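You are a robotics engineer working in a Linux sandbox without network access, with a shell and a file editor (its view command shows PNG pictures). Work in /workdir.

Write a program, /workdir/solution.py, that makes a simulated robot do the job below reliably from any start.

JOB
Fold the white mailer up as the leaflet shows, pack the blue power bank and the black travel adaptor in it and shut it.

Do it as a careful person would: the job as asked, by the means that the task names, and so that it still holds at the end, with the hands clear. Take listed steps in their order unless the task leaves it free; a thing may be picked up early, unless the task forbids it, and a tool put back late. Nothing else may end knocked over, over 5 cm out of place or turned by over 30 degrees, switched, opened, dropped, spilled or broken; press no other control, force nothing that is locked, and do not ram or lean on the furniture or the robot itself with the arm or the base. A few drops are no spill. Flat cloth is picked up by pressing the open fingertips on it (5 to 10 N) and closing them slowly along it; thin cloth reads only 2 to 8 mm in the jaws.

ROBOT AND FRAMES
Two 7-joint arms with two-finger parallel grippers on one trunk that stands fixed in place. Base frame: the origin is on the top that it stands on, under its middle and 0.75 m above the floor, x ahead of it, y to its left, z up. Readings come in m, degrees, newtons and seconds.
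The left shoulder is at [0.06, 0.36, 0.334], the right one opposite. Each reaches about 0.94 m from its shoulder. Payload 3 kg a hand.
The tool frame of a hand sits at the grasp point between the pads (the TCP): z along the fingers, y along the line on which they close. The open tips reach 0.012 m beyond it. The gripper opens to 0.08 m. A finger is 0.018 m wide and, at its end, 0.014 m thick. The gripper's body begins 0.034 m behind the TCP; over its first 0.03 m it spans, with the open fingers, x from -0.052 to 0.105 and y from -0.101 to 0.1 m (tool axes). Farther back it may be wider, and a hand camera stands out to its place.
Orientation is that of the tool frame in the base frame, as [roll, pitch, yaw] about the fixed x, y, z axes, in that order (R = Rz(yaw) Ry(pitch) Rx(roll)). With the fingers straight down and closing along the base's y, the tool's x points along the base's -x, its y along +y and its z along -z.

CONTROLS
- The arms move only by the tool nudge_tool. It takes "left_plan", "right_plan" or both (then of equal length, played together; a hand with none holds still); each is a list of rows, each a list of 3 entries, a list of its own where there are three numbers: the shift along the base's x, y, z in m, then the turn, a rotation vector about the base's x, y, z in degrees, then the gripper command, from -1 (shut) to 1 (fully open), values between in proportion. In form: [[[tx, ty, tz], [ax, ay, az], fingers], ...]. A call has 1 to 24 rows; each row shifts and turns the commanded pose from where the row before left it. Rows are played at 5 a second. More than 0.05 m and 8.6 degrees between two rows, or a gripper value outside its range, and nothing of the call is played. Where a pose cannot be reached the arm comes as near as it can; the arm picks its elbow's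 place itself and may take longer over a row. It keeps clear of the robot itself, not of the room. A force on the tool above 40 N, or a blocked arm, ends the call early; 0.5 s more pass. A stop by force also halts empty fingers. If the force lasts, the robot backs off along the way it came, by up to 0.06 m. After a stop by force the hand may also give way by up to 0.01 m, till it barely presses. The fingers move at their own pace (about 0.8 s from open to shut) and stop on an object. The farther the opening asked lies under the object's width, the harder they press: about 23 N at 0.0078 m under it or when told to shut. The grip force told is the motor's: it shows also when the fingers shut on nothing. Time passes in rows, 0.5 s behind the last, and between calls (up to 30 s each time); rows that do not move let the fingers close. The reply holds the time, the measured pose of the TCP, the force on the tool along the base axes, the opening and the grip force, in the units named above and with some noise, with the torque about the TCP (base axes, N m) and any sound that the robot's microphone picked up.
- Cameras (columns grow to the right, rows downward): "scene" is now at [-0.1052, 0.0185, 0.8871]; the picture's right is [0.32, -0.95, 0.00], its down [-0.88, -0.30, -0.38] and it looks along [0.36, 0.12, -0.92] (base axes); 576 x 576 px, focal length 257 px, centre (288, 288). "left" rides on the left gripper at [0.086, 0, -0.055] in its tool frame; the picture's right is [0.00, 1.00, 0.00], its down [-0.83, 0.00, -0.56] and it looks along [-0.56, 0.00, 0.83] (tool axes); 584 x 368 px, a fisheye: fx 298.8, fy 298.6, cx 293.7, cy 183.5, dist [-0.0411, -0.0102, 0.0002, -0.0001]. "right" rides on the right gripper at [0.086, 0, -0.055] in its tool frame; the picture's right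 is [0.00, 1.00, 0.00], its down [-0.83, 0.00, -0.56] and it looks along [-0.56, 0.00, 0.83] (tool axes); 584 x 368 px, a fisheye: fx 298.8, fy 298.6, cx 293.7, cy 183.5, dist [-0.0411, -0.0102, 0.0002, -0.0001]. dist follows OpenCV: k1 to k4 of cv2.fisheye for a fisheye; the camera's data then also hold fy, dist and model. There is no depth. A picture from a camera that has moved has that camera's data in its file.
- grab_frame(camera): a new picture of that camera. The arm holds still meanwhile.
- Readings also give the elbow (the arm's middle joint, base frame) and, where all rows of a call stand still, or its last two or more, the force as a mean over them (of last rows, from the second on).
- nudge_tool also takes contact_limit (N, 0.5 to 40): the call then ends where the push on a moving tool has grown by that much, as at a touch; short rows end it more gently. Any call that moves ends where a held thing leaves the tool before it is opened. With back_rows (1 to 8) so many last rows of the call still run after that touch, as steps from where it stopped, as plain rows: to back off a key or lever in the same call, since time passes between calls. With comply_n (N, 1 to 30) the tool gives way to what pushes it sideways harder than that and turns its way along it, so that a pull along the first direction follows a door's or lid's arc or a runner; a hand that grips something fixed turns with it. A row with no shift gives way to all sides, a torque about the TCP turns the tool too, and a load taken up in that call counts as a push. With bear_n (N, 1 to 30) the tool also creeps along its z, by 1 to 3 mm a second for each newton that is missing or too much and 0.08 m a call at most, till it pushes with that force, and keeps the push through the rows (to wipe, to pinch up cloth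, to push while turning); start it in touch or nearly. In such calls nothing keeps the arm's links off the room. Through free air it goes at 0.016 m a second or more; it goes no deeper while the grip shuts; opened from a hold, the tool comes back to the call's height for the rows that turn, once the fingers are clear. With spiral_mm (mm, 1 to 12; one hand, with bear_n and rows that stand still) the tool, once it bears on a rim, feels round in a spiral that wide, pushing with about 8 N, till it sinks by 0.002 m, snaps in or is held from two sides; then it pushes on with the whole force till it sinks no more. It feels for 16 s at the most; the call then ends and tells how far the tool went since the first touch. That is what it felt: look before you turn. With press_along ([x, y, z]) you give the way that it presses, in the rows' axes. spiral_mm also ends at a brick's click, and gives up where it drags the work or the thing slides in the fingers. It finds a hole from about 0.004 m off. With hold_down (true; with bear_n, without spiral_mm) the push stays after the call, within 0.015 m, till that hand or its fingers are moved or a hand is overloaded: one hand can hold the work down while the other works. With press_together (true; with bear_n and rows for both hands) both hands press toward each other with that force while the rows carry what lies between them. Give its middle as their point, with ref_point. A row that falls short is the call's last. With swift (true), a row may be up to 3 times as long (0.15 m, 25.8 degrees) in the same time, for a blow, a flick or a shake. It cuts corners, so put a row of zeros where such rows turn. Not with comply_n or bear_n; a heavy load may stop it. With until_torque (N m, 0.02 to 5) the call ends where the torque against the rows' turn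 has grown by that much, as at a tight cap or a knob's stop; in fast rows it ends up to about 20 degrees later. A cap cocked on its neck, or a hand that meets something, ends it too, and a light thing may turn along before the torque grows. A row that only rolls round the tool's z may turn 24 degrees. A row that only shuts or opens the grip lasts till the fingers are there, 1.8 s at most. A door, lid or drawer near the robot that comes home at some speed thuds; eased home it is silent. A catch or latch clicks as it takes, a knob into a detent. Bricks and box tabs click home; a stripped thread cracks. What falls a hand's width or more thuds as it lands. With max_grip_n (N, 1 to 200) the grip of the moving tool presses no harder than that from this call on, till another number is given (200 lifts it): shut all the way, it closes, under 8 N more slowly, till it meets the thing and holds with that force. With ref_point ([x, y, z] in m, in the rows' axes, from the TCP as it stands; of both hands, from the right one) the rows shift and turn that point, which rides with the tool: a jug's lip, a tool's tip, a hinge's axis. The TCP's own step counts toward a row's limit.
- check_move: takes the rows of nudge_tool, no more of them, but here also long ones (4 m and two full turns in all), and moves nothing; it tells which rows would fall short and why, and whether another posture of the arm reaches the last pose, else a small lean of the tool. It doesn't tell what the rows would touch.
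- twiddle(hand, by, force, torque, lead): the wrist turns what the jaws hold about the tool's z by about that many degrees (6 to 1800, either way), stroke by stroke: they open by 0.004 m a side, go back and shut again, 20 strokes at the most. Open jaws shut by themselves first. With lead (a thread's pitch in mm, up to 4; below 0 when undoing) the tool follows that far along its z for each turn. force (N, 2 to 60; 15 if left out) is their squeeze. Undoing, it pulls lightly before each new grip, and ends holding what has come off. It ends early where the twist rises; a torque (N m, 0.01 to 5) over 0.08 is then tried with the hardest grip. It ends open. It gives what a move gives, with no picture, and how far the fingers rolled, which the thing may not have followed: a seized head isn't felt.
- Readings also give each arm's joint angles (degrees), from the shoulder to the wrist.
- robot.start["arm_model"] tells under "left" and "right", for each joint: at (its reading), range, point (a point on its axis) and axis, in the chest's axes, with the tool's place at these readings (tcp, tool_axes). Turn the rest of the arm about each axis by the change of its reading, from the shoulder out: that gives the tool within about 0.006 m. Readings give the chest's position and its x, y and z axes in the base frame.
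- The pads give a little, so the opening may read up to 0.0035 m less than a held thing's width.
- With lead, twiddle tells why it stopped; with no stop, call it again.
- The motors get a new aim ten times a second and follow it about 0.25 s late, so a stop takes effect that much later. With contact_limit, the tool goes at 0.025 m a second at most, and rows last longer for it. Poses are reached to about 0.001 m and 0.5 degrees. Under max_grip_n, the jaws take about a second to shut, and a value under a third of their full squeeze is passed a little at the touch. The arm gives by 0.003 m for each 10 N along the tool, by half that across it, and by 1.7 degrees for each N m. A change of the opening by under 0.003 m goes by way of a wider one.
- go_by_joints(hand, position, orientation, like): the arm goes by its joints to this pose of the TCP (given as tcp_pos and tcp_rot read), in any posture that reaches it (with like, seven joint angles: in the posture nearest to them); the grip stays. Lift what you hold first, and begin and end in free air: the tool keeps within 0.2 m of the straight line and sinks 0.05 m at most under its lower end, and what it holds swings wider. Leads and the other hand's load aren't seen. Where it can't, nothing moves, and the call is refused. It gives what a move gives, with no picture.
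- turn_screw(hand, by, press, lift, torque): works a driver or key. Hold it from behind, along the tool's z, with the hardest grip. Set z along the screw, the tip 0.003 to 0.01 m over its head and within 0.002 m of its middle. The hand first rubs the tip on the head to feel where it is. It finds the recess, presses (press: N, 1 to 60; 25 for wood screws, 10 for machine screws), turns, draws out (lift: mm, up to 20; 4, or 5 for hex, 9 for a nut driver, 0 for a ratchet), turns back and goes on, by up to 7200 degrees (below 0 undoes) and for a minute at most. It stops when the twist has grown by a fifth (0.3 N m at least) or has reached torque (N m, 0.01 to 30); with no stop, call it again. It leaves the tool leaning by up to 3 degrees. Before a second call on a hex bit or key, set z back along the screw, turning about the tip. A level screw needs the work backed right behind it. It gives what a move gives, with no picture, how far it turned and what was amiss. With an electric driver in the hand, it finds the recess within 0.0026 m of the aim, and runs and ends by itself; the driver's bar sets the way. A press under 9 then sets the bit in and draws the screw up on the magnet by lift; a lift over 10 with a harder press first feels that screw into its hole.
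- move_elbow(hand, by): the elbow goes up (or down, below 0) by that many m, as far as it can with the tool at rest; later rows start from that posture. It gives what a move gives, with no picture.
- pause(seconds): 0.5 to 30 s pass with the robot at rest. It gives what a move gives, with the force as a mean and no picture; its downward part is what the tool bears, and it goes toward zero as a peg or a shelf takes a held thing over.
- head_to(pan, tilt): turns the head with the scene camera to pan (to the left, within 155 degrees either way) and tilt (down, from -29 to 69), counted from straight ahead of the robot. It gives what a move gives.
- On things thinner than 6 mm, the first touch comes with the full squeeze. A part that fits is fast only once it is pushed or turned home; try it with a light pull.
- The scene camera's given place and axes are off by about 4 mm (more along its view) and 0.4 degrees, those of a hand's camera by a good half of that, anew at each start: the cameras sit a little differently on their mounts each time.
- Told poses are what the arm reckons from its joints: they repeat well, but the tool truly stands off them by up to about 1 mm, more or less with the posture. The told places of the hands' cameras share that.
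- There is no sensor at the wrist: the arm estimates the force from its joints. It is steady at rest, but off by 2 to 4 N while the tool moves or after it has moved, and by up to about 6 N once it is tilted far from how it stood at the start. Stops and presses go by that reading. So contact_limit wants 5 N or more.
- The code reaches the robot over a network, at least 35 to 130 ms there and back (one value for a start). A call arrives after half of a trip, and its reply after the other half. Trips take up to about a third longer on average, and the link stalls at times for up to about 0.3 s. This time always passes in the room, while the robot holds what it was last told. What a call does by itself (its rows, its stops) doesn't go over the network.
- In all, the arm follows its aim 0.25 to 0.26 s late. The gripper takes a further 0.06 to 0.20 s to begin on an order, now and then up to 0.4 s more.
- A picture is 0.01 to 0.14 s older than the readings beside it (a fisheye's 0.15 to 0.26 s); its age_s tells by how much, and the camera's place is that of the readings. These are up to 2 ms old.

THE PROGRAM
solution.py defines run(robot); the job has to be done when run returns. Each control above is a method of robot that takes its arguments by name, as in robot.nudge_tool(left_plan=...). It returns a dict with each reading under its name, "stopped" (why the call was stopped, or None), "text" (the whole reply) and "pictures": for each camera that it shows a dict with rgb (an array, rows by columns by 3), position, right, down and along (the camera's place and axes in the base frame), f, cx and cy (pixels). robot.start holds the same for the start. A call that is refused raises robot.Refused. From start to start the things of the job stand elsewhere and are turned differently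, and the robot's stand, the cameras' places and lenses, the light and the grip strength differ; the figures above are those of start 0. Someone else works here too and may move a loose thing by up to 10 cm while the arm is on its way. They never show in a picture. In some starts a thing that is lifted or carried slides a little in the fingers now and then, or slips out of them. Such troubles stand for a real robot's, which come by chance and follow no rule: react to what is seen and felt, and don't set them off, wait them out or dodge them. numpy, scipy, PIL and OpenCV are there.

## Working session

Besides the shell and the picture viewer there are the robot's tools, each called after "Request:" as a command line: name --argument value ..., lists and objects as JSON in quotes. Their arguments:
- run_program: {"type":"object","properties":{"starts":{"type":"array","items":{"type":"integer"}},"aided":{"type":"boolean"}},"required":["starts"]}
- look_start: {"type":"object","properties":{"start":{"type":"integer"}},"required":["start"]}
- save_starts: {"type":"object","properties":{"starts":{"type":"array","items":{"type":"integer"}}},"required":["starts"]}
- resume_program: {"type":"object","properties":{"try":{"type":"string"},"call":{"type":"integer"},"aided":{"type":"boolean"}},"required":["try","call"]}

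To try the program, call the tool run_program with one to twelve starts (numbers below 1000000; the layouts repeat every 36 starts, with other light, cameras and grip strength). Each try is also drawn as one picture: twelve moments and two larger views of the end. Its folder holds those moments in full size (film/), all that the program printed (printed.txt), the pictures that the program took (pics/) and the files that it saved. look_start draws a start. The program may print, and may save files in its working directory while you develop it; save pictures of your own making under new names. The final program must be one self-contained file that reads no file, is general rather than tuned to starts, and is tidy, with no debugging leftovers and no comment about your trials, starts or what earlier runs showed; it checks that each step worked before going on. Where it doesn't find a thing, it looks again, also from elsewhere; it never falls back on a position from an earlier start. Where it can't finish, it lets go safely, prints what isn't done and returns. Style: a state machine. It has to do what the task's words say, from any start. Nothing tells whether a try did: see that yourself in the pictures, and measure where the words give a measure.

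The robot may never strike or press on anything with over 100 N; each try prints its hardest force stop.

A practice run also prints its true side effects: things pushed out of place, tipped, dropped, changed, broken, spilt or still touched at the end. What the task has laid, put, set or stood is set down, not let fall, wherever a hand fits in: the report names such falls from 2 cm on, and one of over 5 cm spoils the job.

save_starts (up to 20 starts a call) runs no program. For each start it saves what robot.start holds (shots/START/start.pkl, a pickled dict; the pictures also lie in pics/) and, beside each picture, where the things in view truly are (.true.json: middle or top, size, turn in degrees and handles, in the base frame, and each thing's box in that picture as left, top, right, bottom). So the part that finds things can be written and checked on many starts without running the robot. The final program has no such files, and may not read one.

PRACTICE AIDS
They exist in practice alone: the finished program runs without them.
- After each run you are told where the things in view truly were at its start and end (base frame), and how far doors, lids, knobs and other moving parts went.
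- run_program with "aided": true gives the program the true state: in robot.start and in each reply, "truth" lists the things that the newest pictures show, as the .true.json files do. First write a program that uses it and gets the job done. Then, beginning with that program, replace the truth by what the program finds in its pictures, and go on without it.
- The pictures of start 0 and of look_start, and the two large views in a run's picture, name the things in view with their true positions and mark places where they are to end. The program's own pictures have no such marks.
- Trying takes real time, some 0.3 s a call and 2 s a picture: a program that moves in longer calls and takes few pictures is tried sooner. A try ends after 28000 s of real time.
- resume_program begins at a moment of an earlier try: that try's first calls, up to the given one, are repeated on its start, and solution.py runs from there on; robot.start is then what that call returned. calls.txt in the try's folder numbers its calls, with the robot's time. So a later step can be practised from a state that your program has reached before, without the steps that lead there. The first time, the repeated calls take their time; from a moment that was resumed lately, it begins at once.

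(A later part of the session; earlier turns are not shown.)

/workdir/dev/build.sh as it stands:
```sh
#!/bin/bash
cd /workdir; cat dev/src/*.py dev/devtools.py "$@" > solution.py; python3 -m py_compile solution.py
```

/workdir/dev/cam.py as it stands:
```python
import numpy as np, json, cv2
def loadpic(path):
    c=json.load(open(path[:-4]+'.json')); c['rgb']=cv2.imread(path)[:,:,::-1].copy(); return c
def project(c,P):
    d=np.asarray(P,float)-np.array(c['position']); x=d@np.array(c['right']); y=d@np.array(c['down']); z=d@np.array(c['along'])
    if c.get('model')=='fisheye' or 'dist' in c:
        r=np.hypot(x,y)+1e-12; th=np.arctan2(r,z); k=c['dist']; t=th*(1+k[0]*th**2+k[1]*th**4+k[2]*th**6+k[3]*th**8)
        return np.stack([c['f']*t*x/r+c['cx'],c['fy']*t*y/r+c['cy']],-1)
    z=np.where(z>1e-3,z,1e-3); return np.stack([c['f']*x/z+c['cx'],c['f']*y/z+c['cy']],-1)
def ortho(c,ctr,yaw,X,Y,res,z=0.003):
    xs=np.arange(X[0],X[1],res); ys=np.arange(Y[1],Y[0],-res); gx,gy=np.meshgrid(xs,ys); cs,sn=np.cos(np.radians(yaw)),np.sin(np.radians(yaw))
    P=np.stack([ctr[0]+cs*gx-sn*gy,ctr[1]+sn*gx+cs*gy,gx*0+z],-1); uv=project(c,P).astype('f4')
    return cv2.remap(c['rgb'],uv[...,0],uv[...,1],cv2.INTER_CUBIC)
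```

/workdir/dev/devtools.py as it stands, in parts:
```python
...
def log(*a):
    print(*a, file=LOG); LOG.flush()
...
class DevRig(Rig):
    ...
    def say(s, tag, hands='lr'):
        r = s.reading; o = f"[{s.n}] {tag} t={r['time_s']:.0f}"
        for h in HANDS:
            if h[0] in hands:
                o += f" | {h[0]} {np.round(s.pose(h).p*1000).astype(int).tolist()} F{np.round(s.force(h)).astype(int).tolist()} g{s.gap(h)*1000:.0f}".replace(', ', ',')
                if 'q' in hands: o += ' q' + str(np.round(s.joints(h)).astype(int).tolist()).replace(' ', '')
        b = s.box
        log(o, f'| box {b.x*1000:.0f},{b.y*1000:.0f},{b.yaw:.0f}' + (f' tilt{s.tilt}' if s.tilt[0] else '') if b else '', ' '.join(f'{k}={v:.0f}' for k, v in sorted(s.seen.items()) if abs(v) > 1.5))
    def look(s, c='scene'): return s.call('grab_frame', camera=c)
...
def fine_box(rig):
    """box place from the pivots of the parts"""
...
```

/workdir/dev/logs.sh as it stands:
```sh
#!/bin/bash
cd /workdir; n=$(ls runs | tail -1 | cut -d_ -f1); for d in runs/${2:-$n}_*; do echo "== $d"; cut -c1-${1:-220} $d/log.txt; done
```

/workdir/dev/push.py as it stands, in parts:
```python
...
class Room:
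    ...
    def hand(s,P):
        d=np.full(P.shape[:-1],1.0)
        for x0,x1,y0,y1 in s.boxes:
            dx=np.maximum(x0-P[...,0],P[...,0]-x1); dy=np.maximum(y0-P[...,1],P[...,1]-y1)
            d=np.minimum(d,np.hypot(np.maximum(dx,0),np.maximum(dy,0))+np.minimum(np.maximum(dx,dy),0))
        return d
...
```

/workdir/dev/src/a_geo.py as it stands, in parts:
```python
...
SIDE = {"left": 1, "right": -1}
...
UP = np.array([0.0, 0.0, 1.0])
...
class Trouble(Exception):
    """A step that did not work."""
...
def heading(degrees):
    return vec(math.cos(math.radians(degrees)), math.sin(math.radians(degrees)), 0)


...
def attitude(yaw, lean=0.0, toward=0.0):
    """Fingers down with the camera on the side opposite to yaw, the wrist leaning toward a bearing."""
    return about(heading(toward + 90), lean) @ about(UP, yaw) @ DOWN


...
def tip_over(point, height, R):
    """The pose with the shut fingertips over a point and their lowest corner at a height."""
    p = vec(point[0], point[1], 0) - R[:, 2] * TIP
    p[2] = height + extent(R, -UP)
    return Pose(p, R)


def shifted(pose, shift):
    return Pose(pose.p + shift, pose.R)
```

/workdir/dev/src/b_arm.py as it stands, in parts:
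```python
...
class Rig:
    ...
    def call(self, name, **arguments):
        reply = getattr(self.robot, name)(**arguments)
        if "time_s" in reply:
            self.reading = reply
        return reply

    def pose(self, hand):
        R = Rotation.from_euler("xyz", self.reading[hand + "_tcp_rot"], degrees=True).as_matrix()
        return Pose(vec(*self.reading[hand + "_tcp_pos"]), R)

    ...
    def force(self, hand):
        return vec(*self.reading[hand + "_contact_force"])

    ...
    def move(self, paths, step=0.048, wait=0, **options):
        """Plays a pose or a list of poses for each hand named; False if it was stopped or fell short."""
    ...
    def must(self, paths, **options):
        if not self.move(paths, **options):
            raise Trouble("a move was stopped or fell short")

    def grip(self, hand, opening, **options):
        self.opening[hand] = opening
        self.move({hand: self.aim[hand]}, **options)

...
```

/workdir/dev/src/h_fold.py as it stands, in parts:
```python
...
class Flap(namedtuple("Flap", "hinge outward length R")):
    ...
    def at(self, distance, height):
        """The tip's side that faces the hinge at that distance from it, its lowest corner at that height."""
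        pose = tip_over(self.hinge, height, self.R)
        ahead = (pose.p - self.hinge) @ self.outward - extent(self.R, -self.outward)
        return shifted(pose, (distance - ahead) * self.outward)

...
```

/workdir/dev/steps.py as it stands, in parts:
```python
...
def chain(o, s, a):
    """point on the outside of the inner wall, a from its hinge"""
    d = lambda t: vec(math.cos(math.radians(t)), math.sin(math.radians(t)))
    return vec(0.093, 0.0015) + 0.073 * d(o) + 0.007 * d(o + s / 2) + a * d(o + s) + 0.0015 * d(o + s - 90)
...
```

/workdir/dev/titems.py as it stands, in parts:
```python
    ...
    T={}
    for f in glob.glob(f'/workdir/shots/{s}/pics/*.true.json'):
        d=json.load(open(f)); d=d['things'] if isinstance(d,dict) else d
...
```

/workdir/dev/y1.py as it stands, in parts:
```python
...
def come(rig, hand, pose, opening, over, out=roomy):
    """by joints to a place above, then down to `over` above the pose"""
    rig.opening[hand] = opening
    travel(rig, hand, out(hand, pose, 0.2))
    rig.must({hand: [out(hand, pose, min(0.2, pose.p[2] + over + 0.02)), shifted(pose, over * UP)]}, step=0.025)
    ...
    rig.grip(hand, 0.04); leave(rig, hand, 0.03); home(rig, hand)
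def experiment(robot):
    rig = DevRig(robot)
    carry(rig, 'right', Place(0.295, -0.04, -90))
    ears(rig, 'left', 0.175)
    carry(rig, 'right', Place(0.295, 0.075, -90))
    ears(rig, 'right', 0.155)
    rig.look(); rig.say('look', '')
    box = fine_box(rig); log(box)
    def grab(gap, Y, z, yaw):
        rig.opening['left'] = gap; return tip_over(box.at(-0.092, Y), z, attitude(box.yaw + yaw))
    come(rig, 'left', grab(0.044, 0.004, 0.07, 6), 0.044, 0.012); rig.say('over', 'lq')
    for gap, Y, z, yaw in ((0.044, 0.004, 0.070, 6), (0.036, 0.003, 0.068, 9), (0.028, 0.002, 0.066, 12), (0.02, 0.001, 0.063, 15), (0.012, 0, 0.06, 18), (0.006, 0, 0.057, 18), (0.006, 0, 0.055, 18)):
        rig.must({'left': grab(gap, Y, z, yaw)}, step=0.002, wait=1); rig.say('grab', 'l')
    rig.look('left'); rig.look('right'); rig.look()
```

```bash
cd /workdir/dev; ./logs.sh 200
```

```text
== runs/042_start9
Place(x=0.307, y=-0.036, yaw=-89.0)
[6] pinched t=283 | r [246,-67,69] F[0,0,6] g3 q[56,6,2,165,-1,10,-33] | box 307,-37,-89 B=68 F=90 L=-75
[7] carried t=284 | r [234,-69,70] F[2,0,1] g3 q[57,5,2,166,-2,9,-30] | box 296,-41,-90 B=67 F=89 L=-76
Place(x=0.296, y=-0.041, yaw=-90.0)
[14] hold t=295 | r [336,-215,15] F[-2,-2,14] g0 q[28,17,0,168,0,-5,-62] | box 296,-41,-90 B=67 F=79 L=-76 T=93 rw=88
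[16] over t=299 | l [222,91,97] F[1,1,1] g50 q[57,-5,2,171,0,14,-31] | box 296,-41,-90 F=79 rw=88
[19] pinched t=303 | l [234,91,63] F[-1,2,1] g3 q[55,5,1,169,-3,6,-31] | box 296,-41,-90 F=90 rw=88
[20] 90 t=306 | l [277,49,63] F[0,2,1] g3 q[37,10,15,158,-13,12,-115] | box 296,-41,-90 B=67 F=90 lfe=90
[21] top t=308 | l [255,12,64] F[4,3,3] g4 q[27,14,28,154,-26,15,-162] | box 296,-41,-90 B=67 F=87 lfe=147 rw=88
[23] back t=315 | l [277,50,63] F[1,-1,3] g3 | box 296,-41,-90 B=67 F=90 lfe=88
[25] free t=318 | box 296,-41,-90 B=67 F=79 lfe=86 rw=88
[27] over t=322 | l [370,98,98] F[1,1,0] g50 q[38,6,2,155,0,19,-49] | box 296,-41,-90 B=67 lfe=86 lw=87
[30] pinched t=326 | l [358,98,63] F[0,0,0] g3 q[38,12,2,156,-2,12,-47] | box 296,-41,-90 B=90 lfe=86 lw=87
[31] 90 t=330 | l [309,49,63] F[-1,2,1] g3 q[68,12,-14,155,12,14,42] | box 296,-41,-90 B=89 F=79 lbe=89 lfe=86 lw=87
[32] top t=332 | l [335,5,63] F[-2,0,1] g3 q[80,19,-24,145,23,19,98] | box 296,-41,-90 B=89 F=79 L=-79 lbe=152 lfe=86 lw=78
[34] back t=339 | l [309,50,63] F[-2,2,5] g3 | box 296,-41,-90 B=89 F=79 lbe=88 lfe=86 lw=78
[36] free t=341 | box 296,-41,-90 B=70 lbe=88 lfe=86 lw=78 rw=88
Place(x=0.296, y=-0.041, yaw=-90.0)
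[45] pinched t=357 | r [235,-71,69] F[0,-1,5] g3 q[57,5,2,166,-1,9,-30] | box 296,-42,-90 B=68 F=90 L=-80 lbe=88 lfe=86
[46] carried t=360 | r [233,45,69] F[1,0,4] g2 q[62,15,4,148,-3,17,-21] | box 295,74,-90 B=67 F=90 L=-79 lbe=88 lfe=86
Place(x=0.295, y=0.074, yaw=-90.0)
[53] hold t=372 | l [335,229,15] F[-3,3,13] g0 q[26,17,-1,169,-1,-6,-64] | box 295,74,-90 B=67 F=79 L=-79 T=92 lbe=88 lfe=86 lw=78
[55] over t=376 | r [222,-59,98] F[1,1,1] g50 q[60,-2,2,166,0,15,-29] | box 295,74,-90 B=67 F=79 lbe=88 lfe=86 lw=78
[58] pinched t=380 | r [234,-58,62] F[1,0,1] g3 q[59,7,1,164,-1,8,-30] | box 295,74,-90 F=90 lbe=88 lfe=86 lw=78
[59] 90 t=383 | r [276,-16,63] F[0,-1,-1] g3 q[39,13,16,154,-15,14,-111] | box 295,74,-90 B=67 F=89 lbe=88 lfe=86 rfe=90
[60] top t=386 | r [254,20,63] F[4,-6,4] g4 q[29,17,29,149,-28,18,-159] | box 296,74,-90 B=67 F=87 lbe=88 lfe=86 lw=78 rfe=147
[62] back t=393 | r [275,-17,63] F[0,0,0] g3 | box 295,74,-90 B=67 F=89 lbe=88 lfe=86 rfe=88
[64] free t=396 | box 295,74,-90 B=67 F=80 L=-79 lbe=88 lfe=86 lw=78 rfe=86
[66] over t=400 | r [368,-65,98] F[1,-1,0] g50 q[41,8,3,151,-1,21,-45] | box 295,74,-90 lbe=88 lfe=86 lw=78 rfe=86 rw=88
[69] pinched t=403 | r [357,-65,62] F[2,-2,0] g3 q[42,14,3,152,-3,15,-43] | box 295,74,-90 lbe=88 lfe=86 lw=78 rfe=86 rw=88
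[70] 90 t=406 | r [308,-16,63] F[1,-2,4] g3 q[70,15,-13,151,12,15,46] | box 295,74,-90 B=89 F=80 lbe=88 lfe=86 rbe=90 rfe=86 rw=88
[71] top t=409 | r [334,27,63] F[0,-2,2] g3 q[84,22,-25,141,25,22,99] | box 295,74,-90 B=89 F=80 L=-81 lbe=88 lfe=86 rbe=152 rfe=86 rw=78
[73] back t=416 | r [307,-18,64] F[2,1,0] g3 | box 295,74,-90 B=89 F=80 lbe=88 lfe=86 rbe=88 rfe=86 rw=78
[75] free t=418 | box 295,74,-90 B=70 F=80 L=-81 lbe=88 lfe=86 lw=78 rbe=88 rfe=86 rw=78
[79] look t=426 | box 295,74,-90 L=-81 T=92 lbe=88 lfe=86 lw=78
Place(x=0.295, y=0.074, yaw=-90.0)
[81] over t=429 | l [299,166,94] F[1,0,0] g44 q[38,-5,1,172,0,13,-46] | box 295,74,-90 B=70 F=80 L=-81 T=92 lbe=88 lfe=86 lw=78 rbe=88 rfe=86
[82] grab t=431 | l [300,165,86] F[-3,1,11] g44 | box 295,74,-90 B=70 F=80 L=-81 T=92 lbe=88 lfe=86 lw=78 rbe=88 rfe=86
[83] grab t=433 | l [298,165,84] F[-4,1,10] g36 | box 297,73,-89 B=74 F=80 L=-81 T=92 lbe=87 lfe=86 lw=78 rbe=88 rfe=86
[84] grab t=434 | l [298,165,82] F[-1,1,11] g27 | box 298,72,-89 B=78 F=79 L=-81 T=92 lbe=86 lfe=86 lw=78 rbe=88 rfe=86
[85] grab t=435 | l [297,165,80] F[-1,2,14] g20 | box 298,72,-89 B=81 F=81 L=-81 T=92 lbe=85 lfe=87 lw=78 rbe=88 rfe=86
[86] grab t=436 | l [296,165,77] F[1,2,14] g11 | box 298,72,-89 B=86 F=84 L=-81 T=92 lbe=85 lfe=87 lw=78 rbe=88 rfe=86
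[87] grab t=437 | l [296,165,75] F[2,1,14] g5 | box 298,72,-89 B=88 F=87 L=-81 T=92 lbe=86 lfe=86 lw=78 rbe=88 rfe=86
[88] grab t=438 | l [297,165,74] F[0,2,19] g4 | box 298,72,-89 B=88 F=87 L=-81 T=92 lbe=86 lfe=86 lw=78 rbe=88 rfe=86
```

```bash
cd /workdir; for d in runs/02[0-9]* runs/03* runs/04*; do echo "$d $(stat -c '%w' $d | cut -c12-19) $(stat -c '%y' $d/film.png 2>/dev/null| cut -c12-19) $(head -1 $d/calls.txt | cut -c1-40 >/dev/null; wc -l < $d/calls.txt) $(tail -1 $d/calls.txt | cut -c1-40)"; done; tail -5 runs/042_start9/calls.txt
```

```text
runs/020_start26 19:56:49 00:00:00 52 52 91.2 s nudge_tool
runs/021_start25 20:00:57 00:00:00 62 62 125.8 s nudge_tool
runs/021_start26 20:00:58 00:00:00 62 62 122.3 s nudge_tool
runs/022_start0 20:14:47 00:00:00 80 80 148.4 s nudge_tool
runs/022_start24 20:14:44 00:00:00 77 77 151.2 s grab_frame
runs/022_start29 20:14:46 00:00:00 190 190 343.8 s grab_frame
runs/022_start9 20:14:44 00:00:00 49 49 89.4 s grab_frame
runs/023_start9 20:26:41 00:00:00 57 57 109.9 s nudge_tool
runs/024_start9 20:34:22 00:00:00 64 64 113.1 s nudge_tool
runs/025_start9 20:37:13 00:00:00 102 102 167.3 s nudge_tool
runs/026_start9 20:42:31 00:00:00 57 57 105.4 s nudge_tool
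runs/027_start9 20:45:06 00:00:00 98 98 136.8 s nudge_tool
runs/028_start9 20:48:37 00:00:00 57 57 106.2 s nudge_tool
runs/029_start9 20:50:09 00:00:00 68 68 111.0 s nudge_tool
runs/030_start9 20:52:20 00:00:00 70 70 128.3 s grab_frame
runs/031_start9 20:54:59 00:00:00 91 91 173.3 s grab_frame
runs/032_start9 21:10:49 00:00:00 107 107 199.9 s pause
runs/033_start9 21:23:45 00:00:00 105 105 193.8 s grab_frame
runs/034_start9 21:27:07 00:00:00 121 121 229.3 s nudge_tool
runs/035_start9 21:32:18 00:00:00 134 134 370.0 s nudge_tool
runs/036_start9 21:50:22 00:00:00 123 123 242.4 s nudge_tool
runs/037_start9 21:54:55 00:00:00 185 185 372.9 s nudge_tool
runs/038_start9 22:07:02 00:00:00 205 205 394.4 s nudge_tool
runs/039_start9 23:40:50 00:00:00 217 217 404.3 s grab_frame
runs/040_start9 23:50:17 00:00:00 164 164 328.5 s nudge_tool
runs/041_start9 00:02:34 00:00:00 144 144 283.7 s nudge_tool
runs/042_start9 00:06:53 00:00:00 230 230 438.5 s grab_frame
226 437.3 s nudge_tool
227 438.3 s nudge_tool
228 438.4 s grab_frame
229 438.4 s grab_frame
230 438.5 s grab_frame
```

```bash
cd /workdir/dev; python3 - <<'EOF'
s=open('y1.py').read()
open('steps2.py','w').write(s[:s.index('def experiment')])
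EOF
cat > y2.py <<'EOF'
def wall(rig, box, hand, Y=0.012):
    sx = -SIDE[hand]; R = attitude(box.yaw + 90); h = hand[0]
    def face(X, z): return tip_over(box.at(sx * (X + 0.0145 + rig.opening[hand] / 2), Y), z, R)
    def edge(o, s, ov, bias=0.0):
        X, z = chain(o, s, 0.07 - (ov if o + s > 90 else 0)); return face(X - bias, z - (ov if o + s <= 90 else 0))
    rig.opening[hand] = 0
    come(rig, hand, face(0.248, 0.0), 0, 0.006, forward); rig.say('over', h + 'q')
    rig.must({hand: [face(0.248, -0.0005), face(0.240, -0.0005)]}, step=0.003); rig.say('pushed')
    rig.must({hand: [edge(o, 0.8 * o, 0.0005, 0.003) for o in (1, 2, 4, 6, 9, 12, 16, 20)]}); rig.say('20', h + 'q')
    rig.must({hand: [edge(o, 0.8 * o, 0.0005, 0.003) for o in (25, 30, 35, 40, 45, 50)]}, wait=5); rig.say('50', h)
    rig.must({hand: [face(0.19, 0.115), face(0.22, 0.095), face(0.243, 0.07)]}, step=0.015, wait=1); rig.say('rest', h + 'q')
    o0, s0 = rig.ang[h + 'o'], rig.ang[h + 't'] + rig.ang[h + 'i']; ov = 0.015
    rig.must({hand: edge(o0, s0, ov, -0.008)}, step=0.012); rig.say('behind', h + 'q')
    rig.must({hand: [edge(o0, s0, ov, 0.001)] + [edge(o, s, ov, 0.001) for o, s in ((o0 + 2, s0 + 8), (28, 20), (33, 25), (38, 29), (45, 33), (52, 37), (62, 41), (75, 46))]}, step=0.01); rig.say('75,46', h)
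    for op in (0.016, 0.032, 0.048, 0.065):
        rig.opening[hand] = op; rig.must({hand: edge(75, 46, ov, 0.001)})
    for o, s in ((87, 55), (90, 70), (90, 80), (90, 90)):
        rig.must({hand: edge(o, s, ov)}, step=0.006); rig.say('%d,%d' % (o, s), h)
    rig.must({hand: face(0.033, 0.063)}, step=0.004, wait=1); rig.say('down', h)
    for op in (0.058, 0.052, 0.048):
        rig.opening[hand] = op; rig.must({hand: face(0.033, 0.063)}, wait=1)
    rig.say('outer in', h)
    for z in (0.05, 0.038):
        rig.must({hand: face(0.033, z)}, step=0.004, wait=1); rig.say('deep')
    for op in (0.04, 0.032, 0.024, 0.016):
        rig.opening[hand] = op; rig.must({hand: face(0.095 - op - 0.0145, 0.038)}, wait=2); rig.say('op %.3f' % op, h)
        if rig.force(hand)[2] > 20: raise Trouble('jam')
    rig.opening[hand] = 0; rig.must({hand: tip_over(box.at(sx * 0.0895, Y), 0.038, R)}, wait=4, max_grip_n=200); rig.say('shut', h)
    rig.look(hand)
    rig.grip(hand, 0.03); rig.call('pause', seconds=1); rig.say('opened', h)
def experiment(robot):
    rig = DevRig(robot); rig.opening['left'] = 0.006; rig.aim['left'] = shifted(rig.aim['left'], -0.005 * UP); rig.look(); box = fine_box(rig); log(box)
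    rig.look('left'); wall(rig, box, 'right')
    rig.look('right'); rig.look()
EOF
./build.sh dev/steps.py dev/steps2.py dev/y2.py
```

```text
(no output)
```

Request:
resume_program --try "042_start9" --call 230 --aided true

```text
start 9: the program ran to its end; ended at 444 s after 5 calls; force stops 1, the hardest at 40 N; side effects: post box left front ear is still touched; post box left back ear is still touched; picture: runs/043_start9/film.png
truly, at the start (base frame, m): white mailer middle [0.078, 0.155, 0.002], turned -91.0 degrees; blue power bank middle [0.261, 0.551, 0.011], turned 72.0 degrees; white mailer inside top [0.082, 0.155, 0.003], turned -91.0 degrees; black travel adaptor middle [0.256, -0.165, 0.013], turned 87.0 degrees; yellow long-sleeved t-shirt middle [0.565, 0.044, 0.024], its own corners (two of the hem, then the upper outer ends) [[0.627, 0.084, 0.009], [0.631, 0.043, 0.006], [0.601, -0.035, 0.008], [0.488, 0.052, 0.006]], the middle of its top edge [0.589, -0.039, 0.006], 18% lying open; red t-shirt middle [0.552, 0.34, 0.023], its own corners (two of the hem, then the upper outer ends) [[0.636, 0.308, 0.007], [0.553, 0.295, 0.026], [0.521, 0.387, 0.006], [0.629, 0.224, 0.006]], the middle of its top edge [0.461, 0.346, 0.008], 25% lying open; laundry tray middle [0.56, 0.19, 0.02], turned -90.0 degrees; white mailer tuck flap middle [0.365, 0.149, 0.002], turned to -0.0 degrees (shut 90.0, open 0.0); mailer leaflet middle [0.591, 0.748, 0.133], turned -91.0 degrees; white mailer left lid wing middle [0.275, 0.26, 0.002], turned to 0.0 degrees (shut 90.0, open 0.0); white mailer right lid wing middle [0.27, 0.041, 0.002], turned to 0.0 degrees (shut 90.0, open 0.0); white mailer lid middle [0.272, 0.151, 0.002],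 turned to -0.0 degrees (shut 90.0, open 0.0); white mailer left back ear middle [0.177, 0.271, 0.002], turned to 0.0 degrees (shut 90.0, open 0.0); white mailer left inner wall middle [0.082, 0.364, 0.002], turned to 0.0 degrees (shut 90.0, open 0.0); white mailer right back ear middle [0.171, 0.035, 0.002], turned to 0.0 degrees (shut 90.0, open 0.0)
truly, at the end (base frame, m): white mailer middle [0.298, 0.072, 0.002], turned -89.0 degrees; blue power bank middle [0.261, 0.551, 0.011], turned 72.0 degrees; white mailer inside top [0.302, 0.072, 0.003], turned -89.0 degrees; white mailer left back ear middle [0.332, 0.165, 0.038], turned to 85.9 degrees (shut 90.0, open 0.0); white mailer left front ear middle [0.26, 0.163, 0.038], turned to 86.4 degrees (shut 90.0, open 0.0); white mailer right inner wall middle [0.303, -0.137, 0.002], turned to 0.0 degrees (shut 90.0, open 0.0); white mailer left outer wall middle [0.295, 0.202, 0.002], turned to 0.2 degrees (shut 90.0, open 0.0); white mailer right wall top middle [0.302, -0.097, 0.002], turned to -0.0 degrees (shut 90.0, open 0.0); white mailer left wall top middle [0.294, 0.242, 0.002], turned to 0.8 degrees (shut 90.0, open 0.0); white mailer back wall middle [0.361, 0.074, 0.038], turned to 86.9 degrees (shut 90.0, open 0.0); white mailer front wall middle [0.234, 0.071, 0.038], turned to 86.3 degrees (shut 90.0, open 0.0); white mailer left lid wing middle [0.419, 0.163, 0.107], turned to 77.5 degrees (shut 90.0, open 0.0); white mailer right outer wall middle [0.301, -0.058, 0.002], turned to 0.0 degrees (shut 90.0, open 0.0); white mailer left inner wall middle [0.293, 0.281, 0.003], turned to -0.0 degrees (shut 90.0, open 0.0); white mailer lid middle [0.423, 0.075, 0.08], turned to -81.3 degrees (shut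 90.0, open 0.0); white mailer right back ear middle [0.336, -0.018, 0.038], turned to 88.0 degrees (shut 90.0, open 0.0)
truly, parts that move: white mailer tuck flap turns from 90 (shut) to 0 (open) degrees: -0 at the start, -0 to 92.7 on the way, 92 at the end; white mailer left lid wing turns from 90 (shut) to 0 (open) degrees: 0 at the start, 0 to 86.8 on the way, 77.5 at the end; white mailer right lid wing turns from 90 (shut) to 0 (open) degrees: 0 at the start, 0 to 88.4 on the way, 78.5 at the end; white mailer lid turns from 90 (shut) to 0 (open) degrees: -0 at the start, -81.3 to -0 on the way, -81.3 at the end; white mailer left back ear turns from 90 (shut) to 0 (open) degrees: 0 at the start, -1.1 to 151.8 on the way, 85.9 at the end; white mailer left inner wall turns from 90 (shut) to 0 (open) degrees: 0 at the start, 0 to 0 on the way, -0 at the end; white mailer right back ear turns from 90 (shut) to 0 (open) degrees: 0 at the start, -1.1 to 152 on the way, 88 at the end; white mailer right inner wall turns from 90 (shut) to 0 (open) degrees: -0 at the start, -0 to 0.1 on the way, 0 at the end
```

```bash
cd /workdir/dev; ./logs.sh 220
```

```text
== runs/043_start9
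Place(x=np.float64(0.29774588387480705), y=np.float64(0.07250528879115281), yaw=-88.7778835400451)
[4] over t=443 | r [315,-190,18] F[2,-1,0] g0 q[35,16,-1,168,-2,-5,34] | box 298,72,-89 B=88 F=87 L=-81 lbe=86 lfe=86 lw=78 rbe=88
   [5] nudge_tool stopped in row 5 (right hand): the force on the tool passed its limit at 40 N (the readings are from after the 
Traceback (most recent call last):
  File "solution.py", line 747, in run
    try: experiment(robot)
         ~~~~~~~~~~^^^^^^^
  File "solution.py", line 950, in experiment
    rig.look('left'); wall(rig, box, 'right')
                      ~~~~^^^^^^^^^^^^^^^^^^^
  File "solution.py", line 925, in wall
    rig.must({hand: [face(0.248, -0.0005), face(0.240, -0.0005)]}, step=0.003); rig.say('pushed')
    ~~~~~~~~^^^^^^^^^^^^^^^^^^^^^^^^^^^^^^^^^^^^^^^^^^^^^^^^^^^^^^^^^^^^^^^^^^
  File "solution.py", line 243, in must
    raise Trouble("a move was stopped or fell short")
<run_path>.Trouble: a move was stopped or fell short
```

```bash
cd /workdir; ls runs/042_start9/pics | tail -8; python3 - <<'EOF'
import sys; sys.path.insert(0,'/workdir/dev')
from cam import *
import glob
fs=sorted(glob.glob('/workdir/runs/042_start9/pics/*.png'))[-3:]
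ims=[]
for f in fs:
    c=loadpic(f); im=c['rgb']
    if 'scene' in f: im=cv2.resize(im[170:354,160:452],(584,368),interpolation=cv2.INTER_CUBIC)
    ims.append(im)
fs2=sorted(glob.glob('/workdir/runs/004_start9/pics/*.png'))
best=None
c=loadpic('/workdir/runs/004_start9/pics/002_left.png')
o=ortho(c,(0.078,0.155),-91,(-0.292,0.292),(-0.184,0.184),0.001)
ims.append(o[:368,:584])
cv2.imwrite('/workdir/tmp/a.png',np.vstack([np.hstack(ims[:2]),np.hstack(ims[2:])])[:,:,::-1])
EOF
```

```text
264_scene.json
264_scene.png
274_left.json
274_left.png
275_right.json
275_right.png
276_scene.json
276_scene.png
```

View /workdir/tmp/a.png

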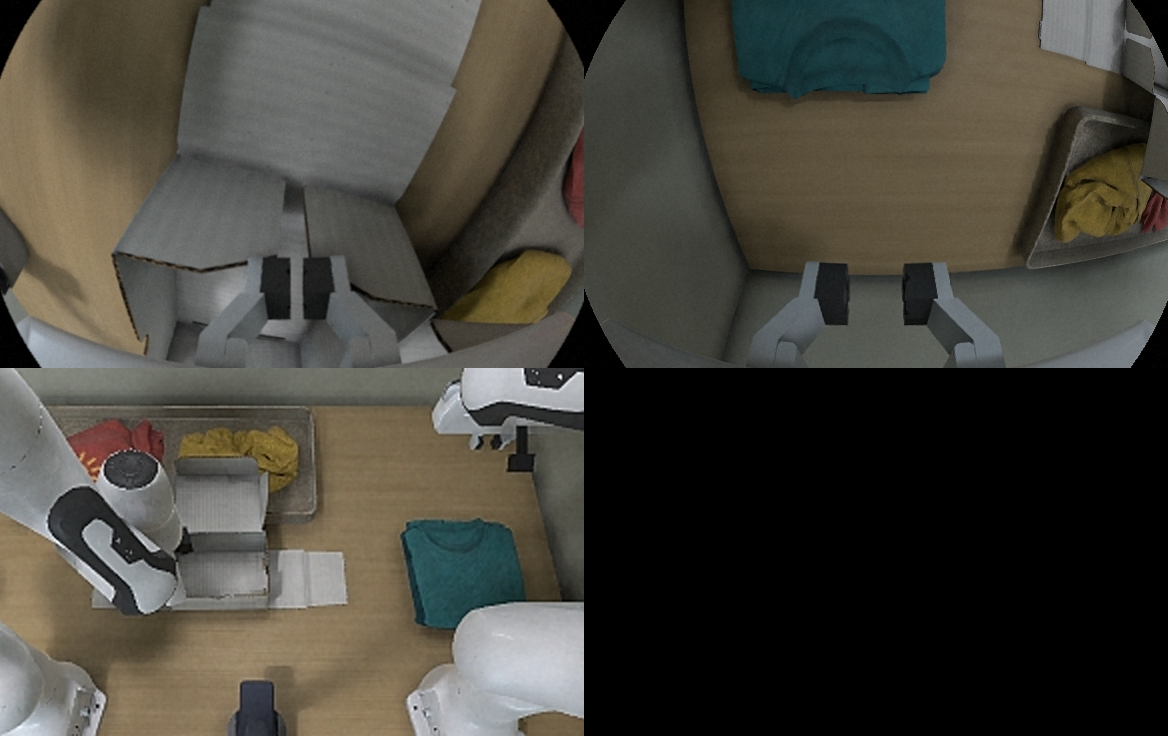

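```bash
cd /workdir; python3 - <<'EOF'
import sys; sys.path.insert(0,'/workdir/dev')
from cam import *
import glob,os
res=[]
for f in glob.glob('/workdir/runs/0[0-3]*/pics/*.png'):
    if 'scene' in f: continue
    t=f[:-4]+'.true.json'
    if not os.path.exists(t): continue
print(os.listdir('/workdir/runs/042_start9/pics')[:8])
for f in glob.glob('/workdir/shots/*/pics/*.true.json'):
    if 'scene' in f: continue
    T={x['name']:x for x in json.load(open(f))['things']}
    for s in ('left','right'):
        n='white mailer %s inner wall'%s
        if n in T and 'white mailer' in T:
            b=T[n]['box']
            if b[0]>40 and b[2]<540 and b[1]>0 and b[3]<300: res.append(((b[2]-b[0])*(b[3]-b[1]),f,s,T['white mailer']))
res.sort(key=lambda r:-r[0]); ims=[]
for a,f,s,m in res[:4]:
    c=loadpic(f.replace('.true.json','.png')); X=(0.06,0.27) if s=='right' else (-0.27,-0.06)
    ims.append(ortho(c,m['centre'],m['yaw'],X,(-0.08,0.08),0.0004)[:400,:525]); print(a,f,s)
cv2.imwrite('/workdir/tmp/a.png',np.vstack([np.hstack(ims[:2]),np.hstack(ims[2:])])[:,:,::-1])
EOF
```

```text
['233_scene.json', '275_right.json', '180_scene.json', '181_scene.png', '223_scene.png', '191_scene.png', '264_scene.json', '275_right.png']Traceback (most recent call last):
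  File "<stdin>", line 16, in <module>
KeyError: 'box'
```

View /workdir/tmp/a.png

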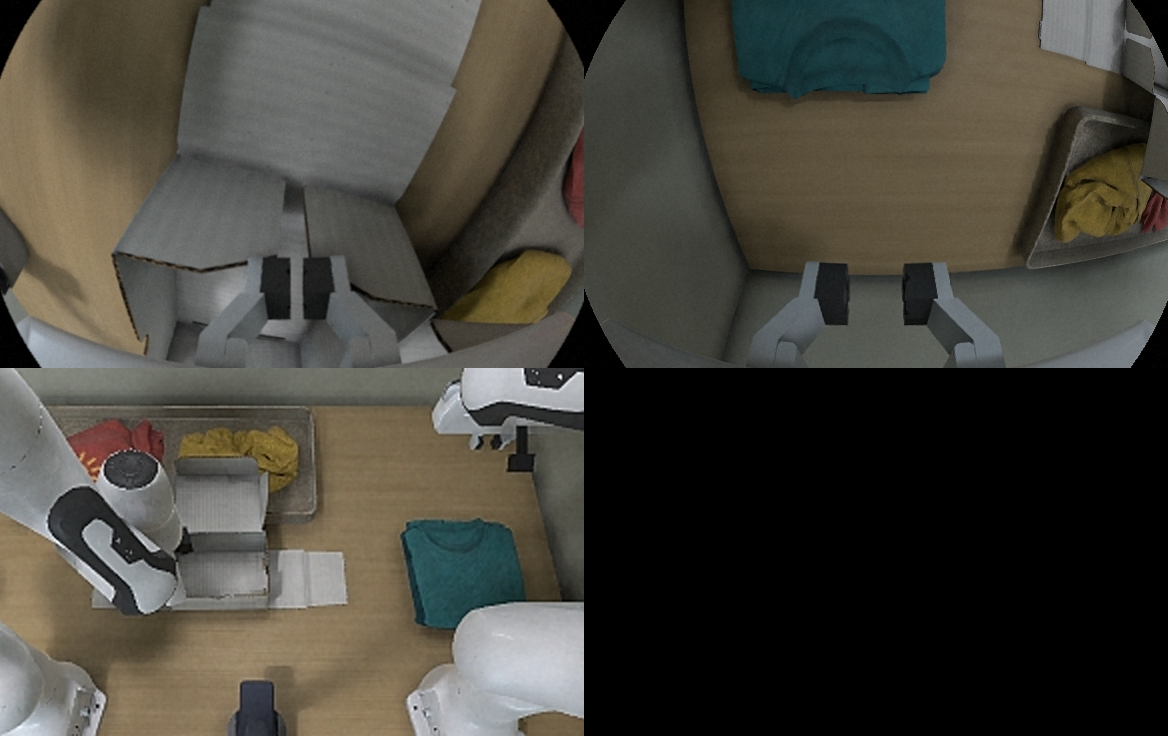

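```bash
cd /workdir/dev; python3 - <<'EOF'
s=open('y2.py').read()
s=s.replace('''    come(rig, hand, face(0.248, 0.0), 0, 0.006, forward); rig.say('over', h + 'q')
    rig.must({hand: [face(0.248, -0.0005), face(0.240, -0.0005)]}, step=0.003); rig.say('pushed')
    rig.must({hand: [edge(o, 0.8 * o, 0.0005, 0.003) for o in (1, 2, 4, 6, 9, 12, 16, 20)]}); rig.say('20', h + 'q')
    rig.must({hand: [edge(o, 0.8 * o, 0.0005, 0.003) for o in (25, 30, 35, 40, 45, 50)]}, wait=5); rig.say('50', h)
''','''    Y = 0
    come(rig, hand, face(0.251, 0.0), 0, 0.006, forward); rig.say('over', h + 'q'); rig.look(hand)
    rig.must({hand: face(0.251, -0.0003)}, step=0.003)
    rig.move({hand: face(0.237, -0.0003)}, step=0.001, contact_limit=6); rig.say('touched')
    err = float((rig.pose(hand).p - face(0.243, 0).p) @ heading(box.yaw)) * sx; log('err', err)
    rig.must({hand: face(0.243 + err - 0.0012, -0.0003)}, wait=1); rig.say('pushed')
    rig.must({hand: [edge(o, 0.8 * o, 0.0005, min(0.003, 0.001 + o * 0.0003) - err) for o in (1, 2, 4, 6, 9, 12, 16, 20)]}); rig.say('20', h + 'q')
    rig.must({hand: [edge(o, 0.8 * o, 0.0005, 0.003) for o in (25, 30, 35, 40, 45, 50)]}, wait=5); rig.say('50', h)
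    Y = 0.012
''')
open('y2.py','w').write(s)
EOF
./build.sh dev/steps.py dev/steps2.py dev/y2.py
```

```text
(no output)
```

Request:
resume_program --try "042_start9" --call 230 --aided true

```text
start 9: the program ran to its end; ended at 456 s after 12 calls; force stops 2, the hardest at 40 N; side effects: post box left front ear is still touched; post box left back ear is still touched; picture: runs/044_start9/film.png
truly, at the start (base frame, m): white mailer middle [0.078, 0.155, 0.002], turned -91.0 degrees; blue power bank middle [0.261, 0.551, 0.011], turned 72.0 degrees; white mailer inside top [0.082, 0.155, 0.003], turned -91.0 degrees; black travel adaptor middle [0.256, -0.165, 0.013], turned 87.0 degrees; yellow long-sleeved t-shirt middle [0.565, 0.044, 0.024], its own corners (two of the hem, then the upper outer ends) [[0.627, 0.084, 0.009], [0.631, 0.043, 0.006], [0.601, -0.035, 0.008], [0.488, 0.052, 0.006]], the middle of its top edge [0.589, -0.039, 0.006], 18% lying open; red t-shirt middle [0.552, 0.34, 0.023], its own corners (two of the hem, then the upper outer ends) [[0.636, 0.308, 0.007], [0.553, 0.295, 0.026], [0.521, 0.387, 0.006], [0.629, 0.224, 0.006]], the middle of its top edge [0.461, 0.346, 0.008], 25% lying open; laundry tray middle [0.56, 0.19, 0.02], turned -90.0 degrees; white mailer tuck flap middle [0.365, 0.149, 0.002], turned to -0.0 degrees (shut 90.0, open 0.0); mailer leaflet middle [0.591, 0.748, 0.133], turned -91.0 degrees; white mailer left lid wing middle [0.275, 0.26, 0.002], turned to 0.0 degrees (shut 90.0, open 0.0); white mailer right lid wing middle [0.27, 0.041, 0.002], turned to 0.0 degrees (shut 90.0, open 0.0); white mailer lid middle [0.272, 0.151, 0.002], turned to -0.0 degrees (shut 90.0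, open 0.0); white mailer left back ear middle [0.177, 0.271, 0.002], turned to 0.0 degrees (shut 90.0, open 0.0); white mailer left inner wall middle [0.082, 0.364, 0.002], turned to 0.0 degrees (shut 90.0, open 0.0); white mailer right back ear middle [0.171, 0.035, 0.002], turned to 0.0 degrees (shut 90.0, open 0.0)
truly, at the end (base frame, m): white mailer middle [0.298, 0.072, 0.002], turned -89.0 degrees; blue power bank middle [0.261, 0.551, 0.011], turned 72.0 degrees; white mailer inside top [0.302, 0.072, 0.003], turned -89.0 degrees; white mailer left back ear middle [0.332, 0.165, 0.038], turned to 85.8 degrees (shut 90.0, open 0.0); white mailer left front ear middle [0.259, 0.163, 0.039], turned to 86.3 degrees (shut 90.0, open 0.0); white mailer right inner wall middle [0.302, -0.137, 0.002], turned to 0.0 degrees (shut 90.0, open 0.0); white mailer left outer wall middle [0.295, 0.202, 0.002], turned to 0.2 degrees (shut 90.0, open 0.0); white mailer right wall top middle [0.302, -0.098, 0.002], turned to -0.0 degrees (shut 90.0, open 0.0); white mailer left wall top middle [0.294, 0.242, 0.002], turned to 0.7 degrees (shut 90.0, open 0.0); white mailer back wall middle [0.362, 0.074, 0.038], turned to 86.3 degrees (shut 90.0, open 0.0); white mailer front wall middle [0.233, 0.071, 0.038], turned to 84.7 degrees (shut 90.0, open 0.0); white mailer left lid wing middle [0.42, 0.163, 0.106], turned to 77.5 degrees (shut 90.0, open 0.0); white mailer right outer wall middle [0.301, -0.058, 0.002], turned to 0.0 degrees (shut 90.0, open 0.0); white mailer left inner wall middle [0.293, 0.281, 0.003], turned to -0.0 degrees (shut 90.0, open 0.0); white mailer lid middle [0.424, 0.075, 0.08], turned to -81.3 degrees (shut 90.0, open 0.0); white mailer right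 back ear middle [0.336, -0.018, 0.038], turned to 88.0 degrees (shut 90.0, open 0.0)
truly, parts that move: white mailer tuck flap turns from 90 (shut) to 0 (open) degrees: -0 at the start, -0 to 92 on the way, 92 at the end; white mailer left lid wing turns from 90 (shut) to 0 (open) degrees: 0 at the start, 0 to 77.5 on the way, 77.5 at the end; white mailer right lid wing turns from 90 (shut) to 0 (open) degrees: 0 at the start, 0 to 78.5 on the way, 78.5 at the end; white mailer lid turns from 90 (shut) to 0 (open) degrees: -0 at the start, -81.3 to -0 on the way, -81.3 at the end; white mailer left back ear turns from 90 (shut) to 0 (open) degrees: 0 at the start, 0 to 86.1 on the way, 85.8 at the end; white mailer left inner wall turns from 90 (shut) to 0 (open) degrees: 0 at the start, 0 to 0 on the way, -0 at the end; white mailer right back ear turns from 90 (shut) to 0 (open) degrees: 0 at the start, 0 to 88 on the way, 88 at the end; white mailer left front ear turns from 90 (shut) to 0 (open) degrees: 85.9 at the start, 85.9 to 86.5 on the way, 86.3 at the end
```

```bash
cd /workdir/dev; ./logs.sh 220
```

```text
== runs/044_start9
Place(x=np.float64(0.29774588387480705), y=np.float64(0.07250528879115281), yaw=-88.7778835400451)
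[4] over t=443 | r [303,-193,19] F[2,0,0] g0 q[36,16,-2,170,-2,-6,35] | box 298,72,-89 B=88 F=87 L=-81 lbe=86 lfe=86 lw=78 rfe=86
   [7] nudge_tool stopped in row 5 (right hand): the force on the tool passed its limit at 40 N (the readings are from after the 
[7] touched t=445 | l [297,164,76] F[-1,2,6] g6 | r [304,-190,12] F[0,-1,0] g0 | box 298,72,-89 B=87 F=86 L=-81 lbe=86 lfe=86 lw=78 rfe=86
err 0.005274654174186727
[8] pushed t=446 | l [297,164,76] F[-1,2,6] g6 | r [304,-189,12] F[1,0,-1] g0 | box 298,72,-89 B=87 F=86 L=-81 lbe=86 lfe=86 lw=78 rfe=86
[9] 20 t=449 | r [303,-170,81] F[0,-1,0] g0 q[39,-2,-1,172,-1,10,38] | box 298,72,-89 B=87 F=86 L=-81 lbe=86 lfe=86 lw=78 rfe=86
[10] 50 t=451 | r [300,-83,146] F[2,-1,0] g0 | box 298,72,-89 B=87 F=86 lbe=86 lfe=86 lw=78 rbe=88 rfe=86 rw=78
[11] rest t=454 | r [315,-184,82] F[0,1,0] g0 q[36,-2,-2,172,-1,10,34] | box 298,72,-89 B=87 F=86 L=-81 lbe=86 lfe=86 lw=78 rbe=88
   [12] nudge_tool stopped in row 8 (right hand): the force on the tool passed its limit at 40 N (the readings are from after the 
Traceback (most recent call last):
  File "solution.py", line 747, in run
    try: experiment(robot)
         ~~~~~~~~~~^^^^^^^
  File "solution.py", line 955, in experiment
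    rig.look('left'); wall(rig, box, 'right')
                      ~~~~^^^^^^^^^^^^^^^^^^^
  File "solution.py", line 935, in wall
    rig.must({hand: edge(o0, s0, ov, -0.008)}, step=0.012); rig.say('behind', h + 'q')
    ~~~~~~~~^^^^^^^^^^^^^^^^^^^^^^^^^^^^^^^^^^^^^^^^^^^^^^
  File "solution.py", line 243, in must
    raise Trouble("a move was stopped or fell short")
<run_path>.Trouble: a move was stopped or fell short
```

```bash
cd /workdir; ls runs/044_start9/pics runs/044_start9/film; cat runs/044_start9/printed.txt | head; python3 - <<'EOF'
import sys; sys.path.insert(0,'/workdir/dev')
from cam import *
import glob
f=sorted(glob.glob('/workdir/runs/044_start9/pics/*right.png'))[-1]; print(f)
c=loadpic(f)
o=ortho(c,(0.2977,0.0725),-88.8,(0.1,0.3336),(-0.0736,0.0736),0.0004)
cv2.imwrite('/workdir/tmp/a.png',np.hstack([c['rgb'],o[:368,:584]])[:,:,::-1])
EOF
```

```text
runs/044_start9/film:
00_438s.png
01_438s.png
02_439s.png
03_439s.png
04_439s.png
05_439s.png
06_439s.png
07_439s.png
08_439s.png
09_439s.png
10_456s.png
11_456s.png

runs/044_start9/pics:
281_scene.json
281_scene.png
282_scene.json
282_scene.png
283_left.json
283_left.png
286_right.json
286_right.png
/workdir/runs/044_start9/pics/286_right.png
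```

View /workdir/tmp/a.png

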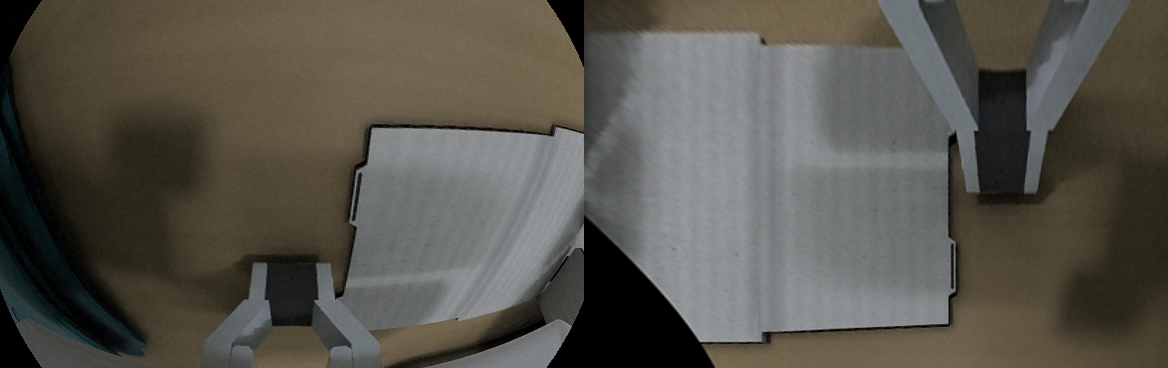

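```bash
cd /workdir/dev; cat > y3.py <<'EOF'
def experiment(robot):
    rig = DevRig(robot); rig.opening['left'] = 0.006; rig.aim['left'] = shifted(rig.aim['left'], -0.005 * UP); rig.look(); box = fine_box(rig); log(box)
    hand = 'right'; sx = 1; R = attitude(box.yaw + 90); h = 'r'; rig.opening[hand] = 0
    def face(X, z): return tip_over(box.at(sx * (X + 0.0145), 0), z, R)
    come(rig, hand, face(0.251, 0.0), 0, 0.006, forward)
    for z in (0.0008, -0.0003):
        rig.must({hand: face(0.251, z)}, step=0.003, wait=2); log(z, rig.pose(hand).p, rig.force(hand))
        for X in np.arange(0.249, 0.2405, -0.001):
            ok = rig.move({hand: face(X, z)}, wait=1); log('%.4f' % X, rig.pose(hand).p, rig.force(hand), rig.force('left'))
            if not ok: log(rig.reading['stopped']); break
        rig.must({hand: face(0.251, 0.002)}, step=0.003)
    rig.must({hand: face(0.251, 0.0008)}, step=0.003)
    rig.move({hand: face(0.237, 0.0008)}, step=0.001, contact_limit=6); log(rig.reading['stopped'], rig.pose(hand).p, rig.force(hand))
EOF
./build.sh dev/steps.py dev/steps2.py dev/y3.py
```

```text
(no output)
```

Request:
resume_program --try "042_start9" --call 230 --aided true

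```text
start 9: the program ran to its end; ended at 469 s after 27 calls; force stops 0; side effects: post box left front ear is still touched; post box left back ear is still touched; post box right inner is still touched; picture: runs/045_start9/film.png
truly, at the start (base frame, m): white mailer middle [0.078, 0.155, 0.002], turned -91.0 degrees; blue power bank middle [0.261, 0.551, 0.011], turned 72.0 degrees; white mailer inside top [0.082, 0.155, 0.003], turned -91.0 degrees; black travel adaptor middle [0.256, -0.165, 0.013], turned 87.0 degrees; yellow long-sleeved t-shirt middle [0.565, 0.044, 0.024], its own corners (two of the hem, then the upper outer ends) [[0.627, 0.084, 0.009], [0.631, 0.043, 0.006], [0.601, -0.035, 0.008], [0.488, 0.052, 0.006]], the middle of its top edge [0.589, -0.039, 0.006], 18% lying open; red t-shirt middle [0.552, 0.34, 0.023], its own corners (two of the hem, then the upper outer ends) [[0.636, 0.308, 0.007], [0.553, 0.295, 0.026], [0.521, 0.387, 0.006], [0.629, 0.224, 0.006]], the middle of its top edge [0.461, 0.346, 0.008], 25% lying open; laundry tray middle [0.56, 0.19, 0.02], turned -90.0 degrees; white mailer tuck flap middle [0.365, 0.149, 0.002], turned to -0.0 degrees (shut 90.0, open 0.0); mailer leaflet middle [0.591, 0.748, 0.133], turned -91.0 degrees; white mailer left lid wing middle [0.275, 0.26, 0.002], turned to 0.0 degrees (shut 90.0, open 0.0); white mailer right lid wing middle [0.27, 0.041, 0.002], turned to 0.0 degrees (shut 90.0, open 0.0); white mailer lid middle [0.272, 0.151, 0.002], turned to -0.0 degrees (shut 90.0, open 0.0); white mailer left back ear middle [0.177, 0.271, 0.002], turned to 0.0 degrees (shut 90.0, open 0.0); white mailer left inner wall middle [0.082, 0.364, 0.002], turned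 to 0.0 degrees (shut 90.0, open 0.0); white mailer right back ear middle [0.171, 0.035, 0.002], turned to 0.0 degrees (shut 90.0, open 0.0)
truly, at the end (base frame, m): white mailer middle [0.298, 0.072, 0.002], turned -89.0 degrees; blue power bank middle [0.261, 0.551, 0.011], turned 72.0 degrees; white mailer inside top [0.302, 0.072, 0.003], turned -89.0 degrees; white mailer right inner wall middle [0.302, -0.137, 0.002], turned to 0.0 degrees (shut 90.0, open 0.0); white mailer left back ear middle [0.332, 0.165, 0.038], turned to 85.6 degrees (shut 90.0, open 0.0); white mailer left front ear middle [0.26, 0.163, 0.038], turned to 86.8 degrees (shut 90.0, open 0.0); white mailer left outer wall middle [0.295, 0.202, 0.002], turned to 0.2 degrees (shut 90.0, open 0.0); white mailer right wall top middle [0.302, -0.098, 0.002], turned to -0.0 degrees (shut 90.0, open 0.0); white mailer left wall top middle [0.294, 0.242, 0.002], turned to 0.7 degrees (shut 90.0, open 0.0); white mailer back wall middle [0.361, 0.074, 0.038], turned to 87.0 degrees (shut 90.0, open 0.0); white mailer front wall middle [0.234, 0.071, 0.038], turned to 86.5 degrees (shut 90.0, open 0.0); white mailer left lid wing middle [0.418, 0.163, 0.107], turned to 77.5 degrees (shut 90.0, open 0.0); white mailer right outer wall middle [0.301, -0.058, 0.002], turned to 0.0 degrees (shut 90.0, open 0.0); white mailer left inner wall middle [0.293, 0.281, 0.002], turned to -0.0 degrees (shut 90.0, open 0.0); white mailer lid middle [0.423, 0.075, 0.08], turned to -81.3 degrees (shut 90.0, open 0.0); white mailer right front ear middle [0.264, -0.02, 0.038], turned to 86.0 degrees (shut 90.0, open 0.0)
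truly, parts that move: white mailer tuck flap turns from 90 (shut) to 0 (open) degrees: -0 at the start, -0 to 92 on the way, 92 at the end; white mailer left lid wing turns from 90 (shut) to 0 (open) degrees: 0 at the start, 0 to 77.5 on the way, 77.5 at the end; white mailer right lid wing turns from 90 (shut) to 0 (open) degrees: 0 at the start, 0 to 78.5 on the way, 78.5 at the end; white mailer lid turns from 90 (shut) to 0 (open) degrees: -0 at the start, -81.3 to -0 on the way, -81.3 at the end; white mailer left back ear turns from 90 (shut) to 0 (open) degrees: 0 at the start, 0 to 86.1 on the way, 85.6 at the end; white mailer left inner wall turns from 90 (shut) to 0 (open) degrees: 0 at the start, 0 to 0 on the way, -0 at the end; white mailer right back ear turns from 90 (shut) to 0 (open) degrees: 0 at the start, 0 to 88 on the way, 88 at the end; white mailer left front ear turns from 90 (shut) to 0 (open) degrees: 85.9 at the start, 85.9 to 86.8 on the way, 86.8 at the end
```

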